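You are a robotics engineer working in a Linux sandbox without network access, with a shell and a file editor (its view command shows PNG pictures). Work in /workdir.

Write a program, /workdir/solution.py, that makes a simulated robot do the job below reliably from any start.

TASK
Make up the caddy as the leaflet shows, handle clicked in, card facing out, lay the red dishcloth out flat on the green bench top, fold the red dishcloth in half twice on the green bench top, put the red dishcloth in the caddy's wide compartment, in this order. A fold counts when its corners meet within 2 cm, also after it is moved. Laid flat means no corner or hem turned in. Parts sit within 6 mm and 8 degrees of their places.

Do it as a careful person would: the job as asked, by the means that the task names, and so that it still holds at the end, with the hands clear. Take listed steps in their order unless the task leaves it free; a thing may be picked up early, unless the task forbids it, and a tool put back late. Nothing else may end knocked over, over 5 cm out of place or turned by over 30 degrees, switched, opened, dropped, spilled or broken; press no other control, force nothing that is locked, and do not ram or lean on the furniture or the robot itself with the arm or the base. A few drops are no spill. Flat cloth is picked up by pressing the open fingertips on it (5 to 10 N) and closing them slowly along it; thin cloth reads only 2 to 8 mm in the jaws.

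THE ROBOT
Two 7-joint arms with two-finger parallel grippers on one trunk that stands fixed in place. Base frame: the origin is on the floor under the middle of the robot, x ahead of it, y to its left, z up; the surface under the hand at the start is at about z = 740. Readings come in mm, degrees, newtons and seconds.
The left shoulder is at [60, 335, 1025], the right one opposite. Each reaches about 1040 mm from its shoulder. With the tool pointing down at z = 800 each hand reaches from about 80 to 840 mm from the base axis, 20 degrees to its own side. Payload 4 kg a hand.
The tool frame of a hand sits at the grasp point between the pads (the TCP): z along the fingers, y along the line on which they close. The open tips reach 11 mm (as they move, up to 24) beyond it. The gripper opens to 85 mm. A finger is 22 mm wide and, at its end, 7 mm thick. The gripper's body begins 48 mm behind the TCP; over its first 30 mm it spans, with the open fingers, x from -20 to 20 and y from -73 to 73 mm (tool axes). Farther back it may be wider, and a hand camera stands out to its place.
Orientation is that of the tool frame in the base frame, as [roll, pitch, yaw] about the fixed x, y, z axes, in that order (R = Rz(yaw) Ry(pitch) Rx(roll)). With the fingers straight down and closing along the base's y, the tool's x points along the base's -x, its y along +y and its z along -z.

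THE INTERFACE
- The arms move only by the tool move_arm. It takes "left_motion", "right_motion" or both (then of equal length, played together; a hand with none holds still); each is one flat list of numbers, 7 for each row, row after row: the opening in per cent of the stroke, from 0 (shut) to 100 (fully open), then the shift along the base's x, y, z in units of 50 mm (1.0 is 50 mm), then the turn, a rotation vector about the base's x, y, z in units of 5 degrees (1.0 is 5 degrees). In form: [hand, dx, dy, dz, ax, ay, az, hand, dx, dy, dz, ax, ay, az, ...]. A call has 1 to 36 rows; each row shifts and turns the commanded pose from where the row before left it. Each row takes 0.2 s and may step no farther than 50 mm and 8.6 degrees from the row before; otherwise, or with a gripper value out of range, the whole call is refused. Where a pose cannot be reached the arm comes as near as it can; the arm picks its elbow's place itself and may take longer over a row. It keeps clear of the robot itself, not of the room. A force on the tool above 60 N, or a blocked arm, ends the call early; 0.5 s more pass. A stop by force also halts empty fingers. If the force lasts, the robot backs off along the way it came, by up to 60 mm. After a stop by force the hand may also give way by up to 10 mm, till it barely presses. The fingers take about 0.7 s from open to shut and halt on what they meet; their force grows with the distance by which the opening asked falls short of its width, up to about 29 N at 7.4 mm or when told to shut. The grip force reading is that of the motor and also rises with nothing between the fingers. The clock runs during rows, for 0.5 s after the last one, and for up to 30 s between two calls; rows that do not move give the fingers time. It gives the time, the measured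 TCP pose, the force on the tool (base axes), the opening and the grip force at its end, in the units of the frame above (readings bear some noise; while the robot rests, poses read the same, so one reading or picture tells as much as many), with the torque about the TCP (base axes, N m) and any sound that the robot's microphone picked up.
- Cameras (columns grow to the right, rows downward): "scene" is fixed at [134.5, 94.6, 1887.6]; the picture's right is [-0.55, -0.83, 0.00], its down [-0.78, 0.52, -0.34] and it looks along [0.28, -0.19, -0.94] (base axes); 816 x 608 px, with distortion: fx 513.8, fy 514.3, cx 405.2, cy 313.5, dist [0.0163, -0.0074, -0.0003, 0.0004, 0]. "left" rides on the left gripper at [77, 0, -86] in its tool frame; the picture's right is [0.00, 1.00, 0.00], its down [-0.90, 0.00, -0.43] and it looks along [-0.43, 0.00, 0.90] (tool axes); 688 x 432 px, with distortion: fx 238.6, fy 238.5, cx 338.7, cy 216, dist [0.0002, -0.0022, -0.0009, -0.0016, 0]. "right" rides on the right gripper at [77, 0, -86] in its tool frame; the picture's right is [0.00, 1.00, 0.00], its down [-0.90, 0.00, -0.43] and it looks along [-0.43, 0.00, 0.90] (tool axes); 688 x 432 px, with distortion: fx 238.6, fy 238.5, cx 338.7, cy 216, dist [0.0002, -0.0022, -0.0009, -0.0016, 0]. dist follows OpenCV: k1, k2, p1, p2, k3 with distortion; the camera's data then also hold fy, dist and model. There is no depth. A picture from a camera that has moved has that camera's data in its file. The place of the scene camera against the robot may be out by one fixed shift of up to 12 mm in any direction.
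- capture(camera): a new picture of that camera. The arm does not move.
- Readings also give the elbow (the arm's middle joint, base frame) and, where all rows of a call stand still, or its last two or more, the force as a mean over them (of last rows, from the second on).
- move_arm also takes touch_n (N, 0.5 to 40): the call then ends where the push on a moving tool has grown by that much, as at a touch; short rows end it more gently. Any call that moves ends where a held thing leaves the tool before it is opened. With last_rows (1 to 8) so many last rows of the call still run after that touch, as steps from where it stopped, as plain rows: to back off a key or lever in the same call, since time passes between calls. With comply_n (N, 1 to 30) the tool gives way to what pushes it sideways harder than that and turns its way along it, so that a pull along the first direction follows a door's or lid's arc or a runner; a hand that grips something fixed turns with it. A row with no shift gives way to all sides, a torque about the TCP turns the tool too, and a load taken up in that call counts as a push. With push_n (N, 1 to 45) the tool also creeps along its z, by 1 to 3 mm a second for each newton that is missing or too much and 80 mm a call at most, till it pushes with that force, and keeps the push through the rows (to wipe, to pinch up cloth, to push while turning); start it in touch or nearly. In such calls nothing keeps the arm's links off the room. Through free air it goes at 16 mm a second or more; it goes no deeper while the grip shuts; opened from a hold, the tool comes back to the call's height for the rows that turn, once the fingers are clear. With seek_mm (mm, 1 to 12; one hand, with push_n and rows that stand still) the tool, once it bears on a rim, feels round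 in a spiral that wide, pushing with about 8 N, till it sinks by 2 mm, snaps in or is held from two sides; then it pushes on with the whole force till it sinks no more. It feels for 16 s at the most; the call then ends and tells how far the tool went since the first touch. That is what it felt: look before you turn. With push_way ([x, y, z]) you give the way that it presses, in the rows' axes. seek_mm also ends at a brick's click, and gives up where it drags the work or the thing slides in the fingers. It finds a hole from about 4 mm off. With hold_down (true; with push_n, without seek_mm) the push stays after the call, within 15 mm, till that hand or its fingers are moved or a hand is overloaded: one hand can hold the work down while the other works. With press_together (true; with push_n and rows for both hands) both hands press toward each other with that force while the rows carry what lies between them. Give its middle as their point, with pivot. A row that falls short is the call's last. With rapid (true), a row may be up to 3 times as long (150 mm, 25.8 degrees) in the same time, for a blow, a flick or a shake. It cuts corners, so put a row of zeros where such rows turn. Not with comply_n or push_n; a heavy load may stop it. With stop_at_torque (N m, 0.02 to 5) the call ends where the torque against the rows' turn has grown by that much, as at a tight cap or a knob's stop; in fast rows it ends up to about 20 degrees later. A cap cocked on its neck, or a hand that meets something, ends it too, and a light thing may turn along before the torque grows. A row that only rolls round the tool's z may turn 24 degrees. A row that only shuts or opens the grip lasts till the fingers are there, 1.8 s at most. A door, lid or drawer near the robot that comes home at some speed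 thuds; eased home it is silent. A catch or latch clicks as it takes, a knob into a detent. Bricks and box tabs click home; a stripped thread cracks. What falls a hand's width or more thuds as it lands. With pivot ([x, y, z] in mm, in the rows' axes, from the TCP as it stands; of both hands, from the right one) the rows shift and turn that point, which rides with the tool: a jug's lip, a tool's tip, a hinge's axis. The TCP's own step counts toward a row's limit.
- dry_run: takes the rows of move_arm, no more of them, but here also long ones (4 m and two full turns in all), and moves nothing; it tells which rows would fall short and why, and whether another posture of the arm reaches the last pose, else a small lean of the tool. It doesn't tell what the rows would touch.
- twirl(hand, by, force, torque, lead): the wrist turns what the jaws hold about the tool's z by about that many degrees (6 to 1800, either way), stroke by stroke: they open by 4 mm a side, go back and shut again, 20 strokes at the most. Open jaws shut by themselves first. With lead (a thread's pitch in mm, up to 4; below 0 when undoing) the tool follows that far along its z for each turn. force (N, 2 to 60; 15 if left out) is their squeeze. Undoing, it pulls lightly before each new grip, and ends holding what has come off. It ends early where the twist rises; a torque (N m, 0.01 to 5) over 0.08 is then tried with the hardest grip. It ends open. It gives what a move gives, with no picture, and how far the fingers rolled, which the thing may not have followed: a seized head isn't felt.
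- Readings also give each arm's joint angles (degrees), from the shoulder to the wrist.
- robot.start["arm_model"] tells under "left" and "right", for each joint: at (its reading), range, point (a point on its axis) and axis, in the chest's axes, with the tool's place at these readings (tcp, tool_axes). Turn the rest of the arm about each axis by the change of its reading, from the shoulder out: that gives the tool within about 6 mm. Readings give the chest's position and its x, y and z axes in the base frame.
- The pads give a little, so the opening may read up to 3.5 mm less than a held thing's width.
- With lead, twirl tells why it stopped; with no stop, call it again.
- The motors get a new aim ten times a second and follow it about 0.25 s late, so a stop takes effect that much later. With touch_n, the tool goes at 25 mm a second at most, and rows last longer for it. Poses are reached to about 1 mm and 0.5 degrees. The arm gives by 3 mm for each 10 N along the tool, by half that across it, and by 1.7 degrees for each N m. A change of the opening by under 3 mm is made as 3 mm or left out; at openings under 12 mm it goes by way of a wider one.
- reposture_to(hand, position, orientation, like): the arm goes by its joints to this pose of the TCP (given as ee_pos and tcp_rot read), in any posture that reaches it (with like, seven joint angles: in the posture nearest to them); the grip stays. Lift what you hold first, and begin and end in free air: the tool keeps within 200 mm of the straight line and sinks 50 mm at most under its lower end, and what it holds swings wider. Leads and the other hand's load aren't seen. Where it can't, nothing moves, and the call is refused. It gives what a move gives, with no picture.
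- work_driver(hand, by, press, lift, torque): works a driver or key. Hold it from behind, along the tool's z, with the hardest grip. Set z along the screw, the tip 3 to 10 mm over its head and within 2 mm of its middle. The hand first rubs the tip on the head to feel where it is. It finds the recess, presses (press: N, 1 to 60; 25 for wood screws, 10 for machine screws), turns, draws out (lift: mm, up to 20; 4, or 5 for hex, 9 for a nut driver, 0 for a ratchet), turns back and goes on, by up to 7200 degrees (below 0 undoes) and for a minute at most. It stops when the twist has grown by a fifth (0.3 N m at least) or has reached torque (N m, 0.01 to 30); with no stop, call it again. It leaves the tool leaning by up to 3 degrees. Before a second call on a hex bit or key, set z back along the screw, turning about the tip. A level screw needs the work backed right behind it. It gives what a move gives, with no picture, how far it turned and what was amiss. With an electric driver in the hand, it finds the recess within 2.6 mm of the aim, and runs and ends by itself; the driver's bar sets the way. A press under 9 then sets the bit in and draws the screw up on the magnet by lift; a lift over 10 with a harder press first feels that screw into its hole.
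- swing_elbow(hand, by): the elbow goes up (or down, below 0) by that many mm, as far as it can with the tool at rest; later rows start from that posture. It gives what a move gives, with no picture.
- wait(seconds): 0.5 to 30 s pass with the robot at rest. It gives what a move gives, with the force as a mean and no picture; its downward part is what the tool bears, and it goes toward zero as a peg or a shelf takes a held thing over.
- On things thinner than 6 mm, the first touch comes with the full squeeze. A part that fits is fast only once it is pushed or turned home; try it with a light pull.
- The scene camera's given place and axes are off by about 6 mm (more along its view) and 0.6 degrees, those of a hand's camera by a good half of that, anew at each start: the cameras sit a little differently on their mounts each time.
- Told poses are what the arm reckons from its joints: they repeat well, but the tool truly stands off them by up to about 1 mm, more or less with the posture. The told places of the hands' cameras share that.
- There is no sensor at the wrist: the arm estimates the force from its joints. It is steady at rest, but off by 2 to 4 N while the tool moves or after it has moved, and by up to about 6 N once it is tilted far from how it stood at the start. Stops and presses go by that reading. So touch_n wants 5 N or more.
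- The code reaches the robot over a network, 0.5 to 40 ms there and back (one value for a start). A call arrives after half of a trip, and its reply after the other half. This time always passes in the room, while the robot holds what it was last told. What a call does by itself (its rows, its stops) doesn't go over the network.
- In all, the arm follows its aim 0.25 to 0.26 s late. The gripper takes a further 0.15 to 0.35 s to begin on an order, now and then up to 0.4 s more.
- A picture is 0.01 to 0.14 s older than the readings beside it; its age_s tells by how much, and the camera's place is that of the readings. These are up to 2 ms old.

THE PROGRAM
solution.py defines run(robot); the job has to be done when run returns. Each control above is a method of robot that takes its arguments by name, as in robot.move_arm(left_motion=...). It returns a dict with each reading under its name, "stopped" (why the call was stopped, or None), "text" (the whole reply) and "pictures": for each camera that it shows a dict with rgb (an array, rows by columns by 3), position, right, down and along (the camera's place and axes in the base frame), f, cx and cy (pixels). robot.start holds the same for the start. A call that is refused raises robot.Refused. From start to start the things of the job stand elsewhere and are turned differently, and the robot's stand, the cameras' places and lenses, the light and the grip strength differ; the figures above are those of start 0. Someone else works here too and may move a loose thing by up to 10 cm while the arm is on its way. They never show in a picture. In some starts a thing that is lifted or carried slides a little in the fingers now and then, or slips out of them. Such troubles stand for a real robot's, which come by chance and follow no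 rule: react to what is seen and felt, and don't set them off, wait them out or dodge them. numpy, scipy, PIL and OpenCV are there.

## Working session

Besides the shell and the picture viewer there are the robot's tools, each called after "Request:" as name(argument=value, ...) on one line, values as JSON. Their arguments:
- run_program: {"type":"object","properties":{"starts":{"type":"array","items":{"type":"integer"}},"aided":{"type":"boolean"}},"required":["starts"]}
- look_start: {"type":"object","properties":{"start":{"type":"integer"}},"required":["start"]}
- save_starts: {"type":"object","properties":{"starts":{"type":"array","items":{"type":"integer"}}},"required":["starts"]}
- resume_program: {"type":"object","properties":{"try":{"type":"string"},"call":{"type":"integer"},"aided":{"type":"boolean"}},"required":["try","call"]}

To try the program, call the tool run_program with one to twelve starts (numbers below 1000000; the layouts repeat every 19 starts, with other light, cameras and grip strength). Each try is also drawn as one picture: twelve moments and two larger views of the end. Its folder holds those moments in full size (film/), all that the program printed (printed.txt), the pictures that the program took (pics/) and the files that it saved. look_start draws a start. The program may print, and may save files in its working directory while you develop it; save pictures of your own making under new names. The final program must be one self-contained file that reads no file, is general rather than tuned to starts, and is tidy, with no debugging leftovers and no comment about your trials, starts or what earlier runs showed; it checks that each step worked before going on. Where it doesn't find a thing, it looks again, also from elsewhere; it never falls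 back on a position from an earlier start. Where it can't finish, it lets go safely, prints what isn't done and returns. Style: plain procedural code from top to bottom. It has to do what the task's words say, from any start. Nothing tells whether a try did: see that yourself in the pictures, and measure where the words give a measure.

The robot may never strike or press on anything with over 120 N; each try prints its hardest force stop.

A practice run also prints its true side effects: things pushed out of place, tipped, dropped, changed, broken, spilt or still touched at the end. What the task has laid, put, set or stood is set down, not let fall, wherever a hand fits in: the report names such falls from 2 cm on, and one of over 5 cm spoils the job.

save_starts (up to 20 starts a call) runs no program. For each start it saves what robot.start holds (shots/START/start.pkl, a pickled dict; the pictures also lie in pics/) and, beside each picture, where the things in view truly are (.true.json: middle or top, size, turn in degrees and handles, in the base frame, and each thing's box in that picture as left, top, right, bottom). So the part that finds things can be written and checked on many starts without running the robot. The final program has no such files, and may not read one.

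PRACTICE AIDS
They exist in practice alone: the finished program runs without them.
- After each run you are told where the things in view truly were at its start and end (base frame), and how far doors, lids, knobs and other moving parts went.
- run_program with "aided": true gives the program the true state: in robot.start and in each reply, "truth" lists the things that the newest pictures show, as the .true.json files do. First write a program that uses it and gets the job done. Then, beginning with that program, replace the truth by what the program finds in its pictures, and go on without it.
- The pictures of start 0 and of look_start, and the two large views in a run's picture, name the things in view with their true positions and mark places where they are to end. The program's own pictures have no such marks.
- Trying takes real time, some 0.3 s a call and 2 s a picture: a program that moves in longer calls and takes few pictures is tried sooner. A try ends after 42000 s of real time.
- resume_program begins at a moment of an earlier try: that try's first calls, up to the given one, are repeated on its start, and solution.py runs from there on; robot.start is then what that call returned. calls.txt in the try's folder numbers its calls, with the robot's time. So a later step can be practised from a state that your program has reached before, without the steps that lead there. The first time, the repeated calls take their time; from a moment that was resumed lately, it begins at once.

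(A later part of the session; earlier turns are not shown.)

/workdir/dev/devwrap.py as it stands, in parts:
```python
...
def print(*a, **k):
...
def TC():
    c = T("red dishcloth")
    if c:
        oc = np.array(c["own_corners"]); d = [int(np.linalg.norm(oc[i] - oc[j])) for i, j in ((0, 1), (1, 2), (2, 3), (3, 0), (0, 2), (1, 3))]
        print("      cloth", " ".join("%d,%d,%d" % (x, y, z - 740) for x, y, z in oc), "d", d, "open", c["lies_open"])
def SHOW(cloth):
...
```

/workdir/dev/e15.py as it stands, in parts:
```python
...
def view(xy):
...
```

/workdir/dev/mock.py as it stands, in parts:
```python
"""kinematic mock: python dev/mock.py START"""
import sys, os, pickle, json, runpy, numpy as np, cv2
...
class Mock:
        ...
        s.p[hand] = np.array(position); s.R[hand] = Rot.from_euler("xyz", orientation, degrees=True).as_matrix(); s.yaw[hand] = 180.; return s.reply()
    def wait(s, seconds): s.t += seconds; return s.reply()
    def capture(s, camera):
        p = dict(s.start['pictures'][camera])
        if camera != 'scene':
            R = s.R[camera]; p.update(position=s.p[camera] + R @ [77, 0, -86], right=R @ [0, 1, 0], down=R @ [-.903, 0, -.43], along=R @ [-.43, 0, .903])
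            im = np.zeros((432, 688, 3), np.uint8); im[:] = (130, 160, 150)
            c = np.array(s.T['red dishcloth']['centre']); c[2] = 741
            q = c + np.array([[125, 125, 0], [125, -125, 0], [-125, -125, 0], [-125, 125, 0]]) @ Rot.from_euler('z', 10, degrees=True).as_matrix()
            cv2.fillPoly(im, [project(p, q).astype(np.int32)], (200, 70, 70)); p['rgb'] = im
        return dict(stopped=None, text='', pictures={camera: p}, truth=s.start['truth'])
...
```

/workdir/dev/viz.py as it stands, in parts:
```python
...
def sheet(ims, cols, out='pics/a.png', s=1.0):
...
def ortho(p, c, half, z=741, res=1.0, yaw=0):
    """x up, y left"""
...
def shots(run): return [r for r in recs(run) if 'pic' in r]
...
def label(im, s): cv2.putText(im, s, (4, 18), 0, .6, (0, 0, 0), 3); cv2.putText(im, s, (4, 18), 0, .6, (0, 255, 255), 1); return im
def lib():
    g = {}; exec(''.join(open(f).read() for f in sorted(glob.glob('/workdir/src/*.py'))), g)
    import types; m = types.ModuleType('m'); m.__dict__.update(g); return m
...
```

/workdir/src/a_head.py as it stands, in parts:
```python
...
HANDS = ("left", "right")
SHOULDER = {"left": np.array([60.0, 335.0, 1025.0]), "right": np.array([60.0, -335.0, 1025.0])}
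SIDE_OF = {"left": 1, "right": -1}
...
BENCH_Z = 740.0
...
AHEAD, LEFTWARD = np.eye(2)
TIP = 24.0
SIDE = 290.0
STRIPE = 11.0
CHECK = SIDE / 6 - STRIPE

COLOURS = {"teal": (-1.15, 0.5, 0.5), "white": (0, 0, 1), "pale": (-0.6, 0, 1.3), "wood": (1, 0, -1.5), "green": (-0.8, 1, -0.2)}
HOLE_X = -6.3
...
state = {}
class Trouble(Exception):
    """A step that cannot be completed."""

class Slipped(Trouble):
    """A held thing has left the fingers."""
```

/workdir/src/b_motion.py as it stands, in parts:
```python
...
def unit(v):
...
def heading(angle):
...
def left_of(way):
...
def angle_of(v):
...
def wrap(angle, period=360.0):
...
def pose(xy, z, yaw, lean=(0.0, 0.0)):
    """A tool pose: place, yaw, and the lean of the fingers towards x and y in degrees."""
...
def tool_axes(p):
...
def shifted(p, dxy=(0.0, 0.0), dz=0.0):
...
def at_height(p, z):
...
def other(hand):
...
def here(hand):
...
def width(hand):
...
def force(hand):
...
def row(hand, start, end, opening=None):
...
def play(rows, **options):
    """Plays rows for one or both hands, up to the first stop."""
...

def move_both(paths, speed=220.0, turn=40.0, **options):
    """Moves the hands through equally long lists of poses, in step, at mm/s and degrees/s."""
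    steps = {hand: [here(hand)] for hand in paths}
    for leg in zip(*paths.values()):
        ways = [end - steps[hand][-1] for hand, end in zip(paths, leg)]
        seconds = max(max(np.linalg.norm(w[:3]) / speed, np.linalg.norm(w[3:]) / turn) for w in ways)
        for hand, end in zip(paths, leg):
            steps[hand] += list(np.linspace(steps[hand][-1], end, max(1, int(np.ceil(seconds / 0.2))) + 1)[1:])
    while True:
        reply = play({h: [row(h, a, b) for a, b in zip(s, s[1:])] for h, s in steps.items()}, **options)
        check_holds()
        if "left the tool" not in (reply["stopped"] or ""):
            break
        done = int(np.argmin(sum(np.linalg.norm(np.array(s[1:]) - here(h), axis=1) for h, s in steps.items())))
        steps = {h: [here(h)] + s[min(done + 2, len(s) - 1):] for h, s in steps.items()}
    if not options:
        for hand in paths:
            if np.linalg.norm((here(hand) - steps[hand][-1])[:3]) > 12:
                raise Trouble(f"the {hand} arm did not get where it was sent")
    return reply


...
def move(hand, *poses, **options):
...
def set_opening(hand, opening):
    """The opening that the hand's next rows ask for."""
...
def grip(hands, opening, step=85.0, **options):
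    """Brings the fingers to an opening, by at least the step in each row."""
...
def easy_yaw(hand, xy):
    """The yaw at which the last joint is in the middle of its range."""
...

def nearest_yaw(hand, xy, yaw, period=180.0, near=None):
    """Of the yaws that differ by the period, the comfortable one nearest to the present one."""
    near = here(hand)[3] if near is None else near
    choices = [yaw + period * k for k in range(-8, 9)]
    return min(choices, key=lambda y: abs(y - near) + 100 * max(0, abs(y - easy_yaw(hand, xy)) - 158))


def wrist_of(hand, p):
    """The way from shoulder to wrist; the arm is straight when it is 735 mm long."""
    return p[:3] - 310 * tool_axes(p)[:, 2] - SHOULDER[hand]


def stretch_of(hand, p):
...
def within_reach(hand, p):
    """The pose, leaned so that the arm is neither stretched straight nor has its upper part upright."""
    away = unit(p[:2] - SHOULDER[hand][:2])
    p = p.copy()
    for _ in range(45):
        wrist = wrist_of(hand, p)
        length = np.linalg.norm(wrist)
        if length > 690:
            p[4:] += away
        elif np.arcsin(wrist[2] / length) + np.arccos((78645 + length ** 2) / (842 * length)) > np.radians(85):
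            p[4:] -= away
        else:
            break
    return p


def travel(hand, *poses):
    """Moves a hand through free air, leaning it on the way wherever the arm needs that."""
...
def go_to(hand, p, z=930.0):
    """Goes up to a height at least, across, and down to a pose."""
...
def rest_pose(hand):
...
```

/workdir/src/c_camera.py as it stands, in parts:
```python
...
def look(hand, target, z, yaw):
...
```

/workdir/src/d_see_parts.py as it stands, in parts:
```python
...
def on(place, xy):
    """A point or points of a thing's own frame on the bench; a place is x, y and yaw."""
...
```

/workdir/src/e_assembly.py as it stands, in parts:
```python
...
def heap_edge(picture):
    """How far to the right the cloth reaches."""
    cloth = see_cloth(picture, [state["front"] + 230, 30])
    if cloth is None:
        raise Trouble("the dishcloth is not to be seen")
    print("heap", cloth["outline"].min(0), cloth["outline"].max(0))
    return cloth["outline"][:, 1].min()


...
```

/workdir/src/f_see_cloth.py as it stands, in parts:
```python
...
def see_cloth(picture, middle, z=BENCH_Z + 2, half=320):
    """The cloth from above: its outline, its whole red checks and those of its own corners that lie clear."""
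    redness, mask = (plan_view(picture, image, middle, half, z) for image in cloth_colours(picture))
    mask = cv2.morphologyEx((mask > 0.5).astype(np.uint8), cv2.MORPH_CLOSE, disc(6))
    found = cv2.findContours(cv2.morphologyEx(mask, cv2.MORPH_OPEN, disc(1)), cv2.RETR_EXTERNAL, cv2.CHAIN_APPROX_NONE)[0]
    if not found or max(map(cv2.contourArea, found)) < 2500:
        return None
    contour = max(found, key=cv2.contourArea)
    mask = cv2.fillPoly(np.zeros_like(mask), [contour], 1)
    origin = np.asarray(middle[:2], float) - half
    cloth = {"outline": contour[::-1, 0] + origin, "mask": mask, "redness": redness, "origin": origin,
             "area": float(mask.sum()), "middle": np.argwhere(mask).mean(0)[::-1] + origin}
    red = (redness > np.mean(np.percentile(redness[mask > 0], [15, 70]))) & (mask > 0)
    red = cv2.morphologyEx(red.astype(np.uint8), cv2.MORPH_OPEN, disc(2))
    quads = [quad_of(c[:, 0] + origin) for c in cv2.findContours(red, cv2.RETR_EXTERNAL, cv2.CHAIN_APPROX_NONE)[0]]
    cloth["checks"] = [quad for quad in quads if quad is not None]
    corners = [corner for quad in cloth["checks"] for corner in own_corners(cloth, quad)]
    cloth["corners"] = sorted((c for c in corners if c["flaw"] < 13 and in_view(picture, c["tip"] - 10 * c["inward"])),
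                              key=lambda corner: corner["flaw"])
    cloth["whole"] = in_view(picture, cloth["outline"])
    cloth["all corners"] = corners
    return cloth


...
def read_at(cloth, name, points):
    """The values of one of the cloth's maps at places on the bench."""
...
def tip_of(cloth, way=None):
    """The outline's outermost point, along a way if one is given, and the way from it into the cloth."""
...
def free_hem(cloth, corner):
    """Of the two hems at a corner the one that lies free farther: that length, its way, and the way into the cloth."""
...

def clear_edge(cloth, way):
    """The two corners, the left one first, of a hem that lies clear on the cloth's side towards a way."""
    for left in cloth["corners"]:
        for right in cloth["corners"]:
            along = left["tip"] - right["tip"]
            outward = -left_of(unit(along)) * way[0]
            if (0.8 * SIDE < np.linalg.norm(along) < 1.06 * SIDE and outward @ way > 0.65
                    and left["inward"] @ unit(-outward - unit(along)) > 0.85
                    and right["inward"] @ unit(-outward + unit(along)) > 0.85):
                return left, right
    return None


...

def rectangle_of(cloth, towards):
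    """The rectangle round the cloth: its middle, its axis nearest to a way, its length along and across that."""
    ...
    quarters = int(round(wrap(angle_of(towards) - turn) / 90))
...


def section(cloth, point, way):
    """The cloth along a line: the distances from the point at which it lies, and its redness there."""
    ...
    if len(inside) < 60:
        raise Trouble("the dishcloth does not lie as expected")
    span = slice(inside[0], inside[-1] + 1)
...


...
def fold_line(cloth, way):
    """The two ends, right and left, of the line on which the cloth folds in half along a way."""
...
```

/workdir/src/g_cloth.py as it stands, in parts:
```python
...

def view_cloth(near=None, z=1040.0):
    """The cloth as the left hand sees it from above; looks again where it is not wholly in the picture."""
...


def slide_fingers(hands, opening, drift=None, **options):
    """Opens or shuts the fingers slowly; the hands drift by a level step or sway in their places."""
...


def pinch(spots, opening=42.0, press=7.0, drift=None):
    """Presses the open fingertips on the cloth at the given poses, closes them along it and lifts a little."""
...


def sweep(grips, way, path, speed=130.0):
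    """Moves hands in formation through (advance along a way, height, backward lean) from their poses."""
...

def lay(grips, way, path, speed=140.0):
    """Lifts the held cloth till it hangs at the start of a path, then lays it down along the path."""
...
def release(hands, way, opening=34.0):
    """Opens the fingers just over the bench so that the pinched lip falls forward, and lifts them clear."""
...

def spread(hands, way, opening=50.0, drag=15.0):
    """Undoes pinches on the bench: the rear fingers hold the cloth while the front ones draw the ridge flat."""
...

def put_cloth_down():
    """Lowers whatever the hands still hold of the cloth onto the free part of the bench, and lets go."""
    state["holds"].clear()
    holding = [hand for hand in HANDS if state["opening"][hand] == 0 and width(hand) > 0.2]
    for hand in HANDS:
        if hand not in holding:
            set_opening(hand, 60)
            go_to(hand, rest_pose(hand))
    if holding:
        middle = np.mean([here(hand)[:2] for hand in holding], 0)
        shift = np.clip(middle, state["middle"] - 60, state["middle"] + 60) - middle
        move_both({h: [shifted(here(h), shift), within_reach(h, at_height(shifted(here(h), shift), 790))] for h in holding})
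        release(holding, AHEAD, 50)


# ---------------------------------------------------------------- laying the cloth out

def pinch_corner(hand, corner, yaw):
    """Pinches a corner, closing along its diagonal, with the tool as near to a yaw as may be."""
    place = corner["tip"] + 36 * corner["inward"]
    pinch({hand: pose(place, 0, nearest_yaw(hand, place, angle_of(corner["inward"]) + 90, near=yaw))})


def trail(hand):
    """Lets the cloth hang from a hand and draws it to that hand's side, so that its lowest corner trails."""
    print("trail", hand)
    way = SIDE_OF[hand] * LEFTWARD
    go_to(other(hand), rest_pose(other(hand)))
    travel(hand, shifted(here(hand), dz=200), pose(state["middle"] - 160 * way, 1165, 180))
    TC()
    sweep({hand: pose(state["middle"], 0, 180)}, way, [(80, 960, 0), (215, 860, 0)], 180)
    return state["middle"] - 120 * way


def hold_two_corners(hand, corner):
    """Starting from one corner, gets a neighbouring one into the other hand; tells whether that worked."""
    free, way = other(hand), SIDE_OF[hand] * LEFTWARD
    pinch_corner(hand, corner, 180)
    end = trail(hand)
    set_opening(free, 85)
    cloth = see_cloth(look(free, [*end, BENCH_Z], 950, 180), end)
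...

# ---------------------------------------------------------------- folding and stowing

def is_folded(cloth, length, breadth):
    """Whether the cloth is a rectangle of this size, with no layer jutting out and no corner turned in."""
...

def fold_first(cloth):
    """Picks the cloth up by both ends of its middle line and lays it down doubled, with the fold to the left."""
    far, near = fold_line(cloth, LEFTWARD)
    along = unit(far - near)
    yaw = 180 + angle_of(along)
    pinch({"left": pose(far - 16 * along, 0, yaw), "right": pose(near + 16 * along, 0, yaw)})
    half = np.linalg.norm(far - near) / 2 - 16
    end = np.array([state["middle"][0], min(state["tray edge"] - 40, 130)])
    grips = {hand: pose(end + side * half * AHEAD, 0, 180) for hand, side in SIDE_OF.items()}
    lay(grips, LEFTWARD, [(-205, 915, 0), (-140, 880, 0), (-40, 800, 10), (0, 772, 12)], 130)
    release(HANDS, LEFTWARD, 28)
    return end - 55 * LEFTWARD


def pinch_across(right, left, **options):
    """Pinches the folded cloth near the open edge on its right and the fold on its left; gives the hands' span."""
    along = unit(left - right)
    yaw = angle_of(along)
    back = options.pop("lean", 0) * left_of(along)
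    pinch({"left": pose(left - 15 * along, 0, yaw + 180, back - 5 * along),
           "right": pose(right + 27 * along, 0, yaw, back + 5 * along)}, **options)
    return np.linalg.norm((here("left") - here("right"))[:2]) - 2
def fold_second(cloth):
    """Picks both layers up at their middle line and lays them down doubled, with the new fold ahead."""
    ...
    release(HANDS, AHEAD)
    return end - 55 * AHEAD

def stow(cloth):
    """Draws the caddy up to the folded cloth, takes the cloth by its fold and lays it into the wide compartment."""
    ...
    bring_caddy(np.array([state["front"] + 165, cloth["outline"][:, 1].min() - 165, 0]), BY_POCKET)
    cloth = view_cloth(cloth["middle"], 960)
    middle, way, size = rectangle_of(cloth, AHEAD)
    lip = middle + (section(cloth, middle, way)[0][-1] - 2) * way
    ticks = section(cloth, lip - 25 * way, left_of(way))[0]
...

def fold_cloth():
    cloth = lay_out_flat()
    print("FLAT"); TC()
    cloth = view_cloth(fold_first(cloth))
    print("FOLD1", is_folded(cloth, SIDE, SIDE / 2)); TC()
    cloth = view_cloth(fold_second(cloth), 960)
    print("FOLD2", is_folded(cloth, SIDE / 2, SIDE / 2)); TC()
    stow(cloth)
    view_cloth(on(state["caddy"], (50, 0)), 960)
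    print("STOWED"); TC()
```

```bash
cd /workdir; cp -r src src_024; python - <<'E'
import re
def sub(f, a, b):
    s=open(f).read(); assert s.count(a)==1, (f,a,s.count(a)); open(f,'w').write(s.replace(a,b))
def cut(f, a, b, new):
    s=open(f).read(); i=s.index(a); j=s.index(b,i) if b else len(s); open(f,'w').write(s[:i]+new+s[j:])
A,B,F,G='src/a_head.py','src/b_motion.py','src/f_see_cloth.py','src/g_cloth.py'
sub(A,'''class Slipped(Trouble):
''','''class Setback(Trouble):
    """A step that went wrong and may be begun anew."""


class Slipped(Setback):
''')
sub(B,'raise Trouble(f"the {hand} arm did not','raise Setback(f"the {hand} arm did not')
sub(B,'            p[4:] -= away\n','            p[4] -= 1\n')
cut(B,'def move_both(','    while True:','''def steps_along(paths, stride, turn):
    """The hands' poses, in step, through equally long lists of poses, at most so many mm and degrees apart."""
    steps = {hand: [here(hand)] for hand in paths}
    for leg in zip(*paths.values()):
        ways = [end - steps[hand][-1] for hand, end in zip(paths, leg)]
        count = max(max(np.linalg.norm(w[:3]) / stride, np.linalg.norm(w[3:]) / turn) for w in ways)
        for hand, end in zip(paths, leg):
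            steps[hand] += list(np.linspace(steps[hand][-1], end, max(1, int(np.ceil(count))) + 1)[1:])
    return steps


def can_follow(paths):
    """Whether the arms could go through these poses, by a dry run."""
    steps = steps_along(paths, 400, 60)
    motion = {h + "_motion": [float(v) for a, b in zip(s, s[1:]) for v in row(h, a, b)] for h, s in steps.items()}
    text = state["robot"].dry_run(**motion)["text"]
    print("dry", text[:400])
    return "short by" not in text


def move_both(paths, speed=220.0, turn=40.0, **options):
    """Moves the hands through equally long lists of poses, in step, at mm/s and degrees/s."""
    steps = steps_along(paths, speed / 5, turn / 5)
''')
cut(B,'def nearest_yaw(','def wrist_of','''def twist_of(hand, p):
    """By how much a pose turns the last joint beyond its comfortable range."""
    return max(0, abs(p[3] - easy_yaw(hand, p)) - 158)


def nearest_yaw(hand, xy, yaw, period=180.0, near=None):
    """Of the yaws that differ by the period, the comfortable one nearest to the present one."""
    near = here(hand)[3] if near is None else near
    return min((yaw + period * k for k in range(-8, 9)), key=lambda y: abs(y - near) + 100 * twist_of(hand, pose(xy, 0, y)))


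''')
cut(F,'def clear_edge(','def rectangle_of','''def skew_of(cloth, start, end):
    """The angle between a line and the weave beside it; 45 where no whole check lies there."""
    along, length = unit(end - start), np.linalg.norm(end - start)
    skews = []
    for quad in cloth["checks"]:
        offset = quad.mean(0) - start
        if -10 < offset @ along < length + 10 and abs(offset @ left_of(along)) < 60:
            sides = quad[0] - quad[1] + quad[3] - quad[2], quad[1] - quad[2] + quad[0] - quad[3]
            skews.append(min(abs(wrap(angle_of(side) - angle_of(along), 180)) for side in sides))
    return np.median(skews) if skews else 45.0


def stray_of(run):
    """How far the points of a piece of outline lie off the line between its ends."""
    return np.abs((run - run[0]) @ left_of(unit(run[-1] - run[0])))


def straight_edges(cloth):
    """The long, straight pieces of the outline that run with the weave, each with a place to pinch at either end."""
    outline = cloth["outline"]
    bends = cv2.approxPolyDP(outline.astype(np.float32), 5, True)[:, 0]
    ends = cloth["corners"] + [{"tip": bend} for bend in bends
                               if all(np.linalg.norm(bend - corner["tip"]) > 20 for corner in cloth["corners"])]
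    index = [int(np.argmin(np.linalg.norm(outline - end["tip"], axis=1))) for end in ends]
    edges = []
    for start, i in zip(ends, index):
        for end, j in zip(ends, index):
            run = np.roll(outline, -i, 0)[:(j - i) % len(outline) + 1]
            length, along = np.linalg.norm(run[-1] - run[0]), unit(run[-1] - run[0])
            if not 150 < length < 1.07 * SIDE or stray_of(run).max() > 28:
                continue
            skew = skew_of(cloth, run[0], run[-1])
            if np.percentile(stray_of(run), 75) > 0.05 * length or skew > 16:
                continue
            into = left_of(along)
            places = [place_by_edge(cloth, start, along, into), place_by_edge(cloth, end, -along, into)]
            corners = sum("ways" in e for e in (start, end))
            if all(place is not None for place in places) and np.linalg.norm(places[1] - places[0]) > 112:
                edges.append({"places": places, "into": into, "whole": corners == 2 and length > 0.85 * SIDE,
                              "worth": length + 30 * corners - 4 * stray_of(run).mean() - 2 * skew})
    return edges


def place_by_edge(cloth, end, along, into):
    """The place nearest to an edge's end at which both fingers stand on the cloth and leave a flap outside."""
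    if "ways" in end:
        along, into = sorted(end["ways"], key=lambda way: way @ into)
        return end["tip"] + 15 * along + 39 * into
    depths = np.arange(-30, 100)
    for distance in range(18, 70, 4):
        lines = end["tip"] + (distance + np.array([0, -13, 13]))[:, None, None] * along + depths[:, None] * into
        cover = read_at(cloth, "mask", lines)
        first = np.argmax(cover[0])
        if cover[:, first + 14:first + 68].all():
            return lines[0, 0] + (first + 39) * into
    return None


def place_by_tail(cloth, tip):
    """A place at the outline a hand's breadth from a tip, on the side that looks most like a hem, and the way along."""
    outline = np.roll(cloth["outline"], -np.argmin(np.linalg.norm(cloth["outline"] - tip, axis=1)), 0)
    sides = []
    for sign in (1, -1):
        run = outline[::sign]
        start, end = (np.argmax(np.linalg.norm(run - tip, axis=1) > distance) for distance in (45, 110))
        run = run[start:max(end, start + 2)]
        along = unit(run[-1] - run[0])
        sides.append((stray_of(run).max() + 0.3 * skew_of(cloth, run[0], run[-1]),
                      run[len(run) // 2] + 15 * sign * left_of(along), along))
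    return min(sides, key=lambda side: side[0])[1:]


def flaws_of(cloth):
    """The corners of the rectangle round the cloth at which none of its own lies clear, with their ways inward."""
    middle, way, size = rectangle_of(cloth, AHEAD)
    tips = [middle + a * size[0] / 2 * way + b * size[1] / 2 * left_of(way) for a in (-1, 1) for b in (-1, 1)]
    return [{"tip": tip, "inward": unit(middle - tip)} for tip in tips
            if all(np.linalg.norm(tip - corner["tip"]) > 25 for corner in cloth["corners"])]


def lies_flat(cloth):
    """Whether all four corners lie clear, a whole side's length from each other, with the whole cloth between them."""
    tips = np.array([corner["tip"] for corner in cloth["corners"]]).reshape(-1, 2)
    sides = [np.linalg.norm(a - b) for k, a in enumerate(tips) for b in tips[:k]]
    print("flat?", np.sort(sides), len(cloth["checks"]))
    return len(tips) == 4 and min(sides) > SIDE - 12 and cloth["area"] > 0.975 * SIDE ** 2


''')
sub(F,'''    cloth = {"outline": contour[::-1, 0] + origin,''','''    cloth = {"outline": contour[::-1, 0] + origin,''')
sub(F,'raise Trouble("the dishcloth does not lie as expected")','raise Setback("the dishcloth does not lie as expected")')

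cut(G,'def pinch(','def sweep(','''def touch_pose(hand, place, yaw, lean=(0.0, 0.0)):
    """The pose that sets both fingertips on a place; far off, the tool leans, but only across its closing line."""
    p = pose(place, BENCH_Z + TIP, yaw, lean)
    way = heading(yaw) * np.sign(heading(yaw) @ (p - np.append(SHOULDER[hand], [0, 0, 0]))[:2])
    for _ in range(22):
        if stretch_of(hand, p) > 705:
            p[4:] += way
    return shifted(p, -18 * tool_axes(p)[:2, 2])


def approach(spots):
    """Paths that bring hands to just over their poses, from their own sides, and an idle hand out of the way."""
    paths = {hand: [rest_pose(hand)] * 3 for hand in HANDS if hand not in state["holds"]}
    for hand, p in spots.items():
        aside = shifted(at_height(p, 950), 110 * SIDE_OF[hand] * LEFTWARD)
        paths[hand] = [within_reach(hand, aside), within_reach(hand, at_height(p, 870)), shifted(p, dz=24)]
    return paths


def land(spots, press):
    """Sets the fingertips down from just over their poses and presses them on."""
    move_both({h: [shifted(p, dz=4)] for h, p in spots.items()}, speed=25, touch_n=10)
    play({h: [row(h, here(h), here(h))] * 3 for h in spots}, push_n=press)


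def pinch(spots, opening=42.0, press=7.0, drift=None):
    """Presses the open fingertips on the cloth, closes them along it and lifts a little; a hand that misses tries again."""
    for hand in spots:
        set_opening(hand, opening)
    move_both(approach(spots))
    for extra in (0, 1, 2):
        if extra:
            grip(list(spots), opening + 6 * extra)
        land(spots, press + extra)
        slide_fingers(list(spots), 0, drift, push_n=press + extra)
        print("pinch", [(h, here(h)[:4], width(h), force(h)) for h in spots])
        move_both({h: [shifted(p, dz=24)] for h, p in spots.items()}, speed=60)
        state["holds"].update({h: 0.5 for h in spots if width(h) > 1.6})
        spots = {h: p for h, p in spots.items() if h not in state["holds"]}
        if not spots:
            return
    raise Slipped("the fingers get no hold of the dishcloth")


''')
sub(G,'def spread(hands, way, opening=50.0, drag=15.0):','def spread(hands, way, opening=50.0, drag=18.0):')
cut(G,'def put_cloth_down','# ---------------------------------------------------------------- folding','''def put_cloth_down():
    """Lowers whatever the hands still hold of the cloth onto the free part of the bench, and lets go."""
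    holding = [hand for hand in HANDS if hand in state["holds"]]
    state["holds"].clear()
    for hand in HANDS:
        if hand not in holding:
            set_opening(hand, 60)
            go_to(hand, rest_pose(hand))
    if holding:
        middle = np.mean([here(hand)[:2] for hand in holding], 0)
        shift = np.clip(middle, state["middle"] - 60, state["middle"] + 60) - middle
        move_both({h: [within_reach(h, shifted(here(h), shift)), within_reach(h, at_height(shifted(here(h), shift), 790))]
                   for h in holding})
        release(holding, AHEAD, 50)


# ---------------------------------------------------------------- laying the cloth out

def carry_paths(holds, span, way, top):
    """Paths on which two hands lift the cloth, turn to stand abreast, and lay it down along a way with a drag."""
    middle, line = (holds["left"] + holds["right"])[:2] / 2, (holds["left"] - holds["right"])[:2]
    turn = wrap(90 - angle_of(line))
    centre = np.array([state["middle"][0], np.clip(0, state["middle"][1] - 70, state["middle"][1] + 70)])
    lifting = [(middle + k / 3 * (centre - middle), k / 3, 860 + k / 3 * (top - 860), 0) for k in range(4)]
    laying = [(centre + advance * way, 1, z, lean) for advance, z, lean
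              in ((-175, 1008, 0), (-115, 975, 0), (82, 805, 20), (92, 790, 20), (92, 767, 0))]
    paths = {hand: [] for hand in HANDS}
    for place, share, z, lean in lifting + laying:
        across = heading(angle_of(line) + share * turn)
        half = (np.linalg.norm(line) + share * (span - np.linalg.norm(line))) / 2
        for hand, side in SIDE_OF.items():
            p = pose(place + side * half * across, z, holds[hand][3] + share * turn, lean * way - side * 5 * (span < 180) * across)
            paths[hand].append(within_reach(hand, p))
    return paths


def carry(span, way, top):
    paths = carry_paths({hand: here(hand) for hand in HANDS}, span, way, top)
    move_both({hand: path[:5] for hand, path in paths.items()}, speed=180)
    TC()
    move_both({hand: path[5:] for hand, path in paths.items()}, speed=150)
    print("laid", [(h, here(h)[:3], width(h)) for h in HANDS]); TC()


def plan_for_edge(edge, way):
    """The poses at which to pinch an edge in order to lay it along a way, if the arms can do so."""
    places = dict(zip(HANDS, edge["places"][::-int(way[0])]))
    line = places["left"] - places["right"]
    span, turn = np.linalg.norm(line), wrap(90 - angle_of(line))
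    spots = {}
    for hand, side in SIDE_OF.items():
        end = state["middle"] + side * span / 2 * LEFTWARD
        yaws = angle_of(-side * line) + np.arange(-720, 721, 360 if span < 190 else 180)
        yaw = min(yaws, key=lambda y: abs(y + turn - 180 - 90 * side)
                  + 100 * (twist_of(hand, pose(places[hand], 0, y)) + twist_of(hand, pose(end, 0, y + turn))))
        spots[hand] = touch_pose(hand, places[hand], yaw, -side * 5 * (span < 180) * unit(line))
    coming, going = approach(spots), carry_paths(spots, span, way, 1100)
    return spots if can_follow({hand: coming[hand] + going[hand] for hand in HANDS}) else None


def lay_by_edge(cloth, favoured):
    """Takes the best straight edge at both ends, lets the cloth hang and lays it out; gives the way it was laid."""
    choices = [(edge["worth"] - 55 * (edge["into"] @ favoured) + 15 * way[0] - 40 * (edge["into"] @ way), edge, way)
               for edge in straight_edges(cloth) for way in (AHEAD, -AHEAD) if edge["into"] @ way < 0.45]
    for worth, edge, way in sorted(choices, key=lambda choice: -choice[0])[:6]:
        print("edge", edge, way, worth)
        spots = plan_for_edge(edge, way)
        if spots:
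            pinch(spots)
            span = SIDE - 28 if edge["whole"] else np.linalg.norm(np.subtract(*edge["places"])) + 2
            carry(span, way, 1020 if edge["whole"] else 1100)
            spread(HANDS, way)
            return way
    return None


def trail(cloth, corner):
    """Lets the cloth hang by a corner and draws it to one side, so that its lowest corner trails; gives the hand."""
    hand = "left" if corner["tip"][1] > 0 else "right"
    way = SIDE_OF[hand] * LEFTWARD
    _, along, into = free_hem(cloth, corner) if "ways" in corner else (0, corner["inward"], np.zeros(2))
    place = corner["tip"] + 39 * along + 15 * into
    turn = angle_of(-way) - angle_of(corner["inward"])
    start, end = state["middle"] - 160 * way, state["middle"] + 215 * way
    yaw, last = min(((y, y + turn + k) for y in angle_of(along) + 90 + np.arange(-540, 541, 180) for k in (-360, 0, 360)),
                    key=lambda yaws: abs(yaws[1] - yaws[0]) + abs(yaws[1] - 180 - 90 * SIDE_OF[hand]) / 2 + 100 * sum(
                        twist_of(hand, pose(xy, 0, y)) for xy, y in ((place, yaws[0]), (start, yaws[1]), (end, yaws[1]))))
    print("trail", hand, place, yaw, last)
    pinch({hand: touch_pose(hand, place, yaw)})
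    travel(hand, shifted(here(hand), dz=200), pose(start, 1165, last))
    TC()
    sweep({hand: pose(state["middle"], 0, last)}, way, [(80, 960, 0), (215, 860, 0)], 180)
    return hand


def open_out(cloth, corner):
    """Trails the cloth from one hand, takes it near its tail with the other, and lays it down stretched between them."""
    hand = trail(cloth, corner)
    free, way = other(hand), SIDE_OF[hand] * LEFTWARD
    set_opening(free, 85)
    tail = state["middle"] - 60 * way
    cloth = see_cloth(look(free, [*tail, BENCH_Z], 970, 180), tail)
    SHOW(cloth)
    if cloth is None:
        raise Slipped("the dishcloth is not where it was drawn to")
    held = here(hand)[:3] + TIP * tool_axes(here(hand))[:, 2]
    beside = [c for c in cloth["corners"] if np.linalg.norm(held - [*c["tip"], BENCH_Z]) < SIDE and free_hem(cloth, c)[0] > 60]
    if beside:
        _, along, into = free_hem(cloth, beside[0])
        place = beside[0]["tip"] + 39 * along + 15 * into
    else:
        place, along = place_by_tail(cloth, tip_of(cloth, -way)["tip"])
    print("second", len(beside), place, along, np.linalg.norm(held - [*place, BENCH_Z]))
    pinch({free: touch_pose(free, place, nearest_yaw(free, place, angle_of(along) + 90, near=180 + 90 * SIDE_OF[free]))})
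    carry(min(np.linalg.norm(held - [*place, BENCH_Z]) - 20, 320), AHEAD, 1100)
    release(HANDS, AHEAD, 50)


def smooth(corner):
    """Strokes a corner flat: one finger holds the cloth down while the other slides out over the tip."""
    hand = "left" if corner["tip"][1] > 0 else "right"
    place = corner["tip"] + 64 * corner["inward"]
    spots = {hand: touch_pose(hand, place, nearest_yaw(hand, place, angle_of(corner["inward"]) + 90, near=180))}
    print("smooth", corner)
    set_opening(hand, 14)
    move_both(approach(spots))
    land(spots, 5)
    slide_fingers([hand], 82, -34 * corner["inward"], push_n=5)
    move(hand, shifted(here(hand), dz=100), speed=150)


def lay_out_flat():
    """Works on the cloth until it is seen to lie flat; gives that view."""
    way, best, stale, smoothed = np.zeros(2), 0.0, 0, False
    for attempt in range(ROUNDS):
        cloth = view_cloth()
        if lies_flat(cloth):
            return cloth
        share = cloth["area"] / SIDE ** 2
        best, stale = (share, 0) if share > best + 0.03 else (best, stale + 1)
        try:
            if share > 0.95 and 0 < len(flaws_of(cloth)) < 3 and not smoothed:
                smoothed = True
                for corner in flaws_of(cloth):
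                    smooth(corner)
                continue
            smoothed = False
            stuck = stale > 2 and share < 0.85
            way = None if stuck else lay_by_edge(cloth, left_of(way) if stale % 4 == 3 else -way)
            if way is None:
                way, best = AHEAD, 0.0 if stuck else best
                corners = cloth["corners"] + [tip_of(cloth)]
                open_out(cloth, corners[stale % len(corners)])
        except Setback as setback:
            print("SETBACK", setback)
            way = np.zeros(2)
            put_cloth_down()
    if share > 0.9: return cloth
    raise Trouble("the dishcloth does not come to lie flat")


''')
cut(G,'def fold_first','def pinch_across','''def fold_first(cloth):
    """Picks the cloth up by both ends of its middle line and lays it down doubled, with the fold to the left."""
    far, near = fold_line(cloth, LEFTWARD)
    along, half = unit(far - near), np.linalg.norm(far - near) / 2 - 16
    end = np.array([state["middle"][0], min(state["tray edge"] - 40, 130)])
    for sides in ((1, -1), (-1, 1)):
        spots = {h: touch_pose(h, (far + near) / 2 + s * half * along, 180 + angle_of(along)) for h, s in zip(HANDS, sides)}
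        grips = {h: pose(end + s * half * AHEAD, 0, 180) for h, s in zip(HANDS, sides)}
        path = [(-205, 915, 0), (-140, 880, 0), (-40, 800, 10), (0, 772, 12)]
        if can_follow({h: approach(spots)[h] + formation(grips, LEFTWARD, path)[h] for h in HANDS}):
            pinch(spots)
            lay(grips, LEFTWARD, path, 130)
            release(HANDS, LEFTWARD, 28)
            return end - 55 * LEFTWARD
    raise Setback("the arms do not reach the dishcloth's middle line")


''')
cut(G,'def sweep(','def lay(','''def formation(grips, way, path):
    """The poses of hands that go in formation through (advance along a way, height, backward lean)."""
    return {h: [within_reach(h, pose(p[:2] + advance * way, z, p[3], p[4:] - lean * way)) for advance, z, lean in path]
            for h, p in grips.items()}


def sweep(grips, way, path, speed=130.0):
    move_both(formation(grips, way, path), speed=speed)


''')
sub(G,'''    pinch({"left": pose(left - 15 * along, 0, yaw + 180, back - 5 * along),
           "right": pose(right + 27 * along, 0, yaw, back + 5 * along)}, **options)''','''    pinch({"left": touch_pose("left", left - 13 * along, yaw + 180, back - 5 * along),
           "right": touch_pose("right", right + 28 * along, yaw, back + 5 * along)}, **options)''')
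sub(G,'lip = middle + (section(cloth, middle, way)[0][-1] - 2) * way','lip = middle + (section(cloth, middle, way)[0][-1] - 4) * way')
E
python - <<'E'
import sys; sys.path.insert(0,'/workdir')
import numpy as np, cv2
m=np.zeros((20,20),np.uint8); m[5:15,5:15]=1
c=cv2.findContours(m,0,1)[0][0][::-1,0]; x,y=c.T; print('signed area', (x*np.roll(y,-1)-y*np.roll(x,-1)).sum()/2)
E
```

```text
signed area 81.0
```

```bash
cd /workdir; cat > dev/ed.py <<'E'
def sub(f, a, b):
    s=open(f).read(); assert s.count(a)==1, (f,a,s.count(a)); open(f,'w').write(s.replace(a,b))
def cut(f, a, b, new):
    s=open(f).read(); i=s.index(a); j=s.index(b,i) if b else len(s); open(f,'w').write(s[:i]+new+s[j:])
A,B,C,D,E,F,G=['/workdir/src/'+n+'.py' for n in 'a_head b_motion c_camera d_see_parts e_assembly f_see_cloth g_cloth'.split()]
E
python - <<'E'
from dev.ed import *
sub(G,"(p - np.append(SHOULDER[hand], [0, 0, 0]))[:2])","(p[:2] - SHOULDER[hand][:2]))")
cut(G,'    paths = {hand: [rest_pose(hand)] * 3','def land','''    paths = {}
    for hand in HANDS:
        up = within_reach(hand, at_height(here(hand), max(here(hand)[2], 930)))
        if hand in spots:
            p = spots[hand]
            aside = shifted(at_height(p, 950), 110 * SIDE_OF[hand] * LEFTWARD)
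            paths[hand] = [up, within_reach(hand, aside), within_reach(hand, at_height(p, 870)), shifted(p, dz=24)]
        elif hand not in state["holds"]:
            paths[hand] = [up] + [rest_pose(hand)] * 3
    return paths


''')
cut(G,'def view_cloth','def slide_fingers','''def view_cloth(z=1045.0):
    """The cloth as the left hand sees it from above; looks again where it is not wholly in the picture."""
    set_opening("left", 85)
    if here("right")[1] > -400 or here("right")[2] < 950:
        go_to("right", rest_pose("right"))
    for rise in (0, 20, 70, 70):
        cloth = see_cloth(look("left", [*state["cloth"], BENCH_Z], z + rise, 180), state["cloth"])
        SHOW(cloth)
        state["cloth"] = state["middle"] if cloth is None else (cloth["outline"].min(0) + cloth["outline"].max(0)) / 2
        if cloth is not None and (cloth["whole"] or rise == 70):
            return cloth
    raise Trouble("the dishcloth is not to be seen")


''')
sub(G,'''    print("laid", [(h, here(h)[:3], width(h)) for h in HANDS]); TC()
''','''    print("laid", [(h, here(h)[:3], width(h)) for h in HANDS]); TC()
    state["cloth"] = (here("left") + here("right"))[:2] / 2 - 72 * way
''')
sub(G,'''            return end - 55 * LEFTWARD''','''            state["cloth"] = end - 55 * LEFTWARD
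            return''')
sub(G,'''    return end - 55 * AHEAD''','''    state["cloth"] = end - 55 * AHEAD''')
sub(G,'cloth = view_cloth(cloth["middle"], 960)','cloth = view_cloth(960)')
cut(G,'def fold_cloth',None,'''def fold_cloth():
    cloth = lay_out_flat()
    print("FLAT"); TC()
    fold_first(cloth)
    cloth = view_cloth()
    print("FOLD1", is_folded(cloth, SIDE, SIDE / 2)); TC()
    fold_second(cloth)
    cloth = view_cloth(960)
    print("FOLD2", is_folded(cloth, SIDE / 2, SIDE / 2)); TC()
    stow(cloth)
    state["cloth"] = on(state["caddy"], (50, 0))
    view_cloth(960)
    print("STOWED"); TC()
''')
sub(E,'''    print("heap", cloth["outline"].min(0), cloth["outline"].max(0))
''','''    print("heap", cloth["outline"].min(0), cloth["outline"].max(0))
    state["cloth"] = cloth["middle"]
''')
sub(A,'CHECK = SIDE / 6 - STRIPE\n','CHECK = SIDE / 6 - STRIPE\nROUNDS = 9\n')
sub('dev/mock.py','    def wait(','''    def dry_run(s, left_motion=None, right_motion=None):
        for m in (left_motion, right_motion):
            m = np.array(m).reshape(-1, 7); print('  dry rows', len(m), 'length %.0f turn %.0f' % (np.linalg.norm(m[:, 1:4], axis=1).sum() * 50, np.linalg.norm(m[:, 4:], axis=1).sum() * 5)); assert len(m) <= 36
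        return dict(text='fine', stopped=None)
    def wait(''')
E
cat > dev/v4.py <<'E'
"""edges found in hand pictures: v4.py cols run[:n,n] ..."""
import sys; sys.path.insert(0,'/workdir')
from dev.viz import *
m=lib(); ims=[]; half,res=215,1.6
for a in sys.argv[2:]:
    run='runs/'+a.split(':')[0].replace('_','_start'); ns=[int(n) for n in a.split(':')[1].split(',')] if ':' in a else None
    for r in shots(run):
        if (r['n'] not in ns) if ns else ('view_cloth' not in r['who']): continue
        p=pic(r); t=tr(r,'red dishcloth'); mid=np.array(t['centre'][:2]); c=m.see_cloth(p,mid); im=ortho(p,mid,half,res=res)
        U=lambda q:(int((mid[1]+half-q[1])/res),int((mid[0]+half-q[0])/res))
        es=sorted(m.straight_edges(c),key=lambda e:-e['worth'])
        for k,e in list(enumerate(es))[::-1]:
            col=(255,0,0) if k==0 else (0,200,255)
            cv2.line(im,U(e['places'][0]),U(e['places'][1]),col,2 if k==0 else 1)
        for k in c['corners']: cv2.circle(im,U(k['tip']),4,(0,255,0),1)
        ims.append(label(im,'%s %d %.2f %s'%(a.split(':')[0][3:],r['n'],t['lies_open'],[int(e['worth']) for e in es[:1]])))
sheet(ims,int(sys.argv[1]))
E
time python dev/v4.py 6 024_12:57,70,103,137,170,201 024_8:55,71,87,103 024_0:56,89,103,145,215,231,247 024_3 024_10 024_18:56 009_1 009_3 2>&1 | tail -5
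```

```text
real	0m4.449s
user	0m3.848s
sys	0m0.699s
```

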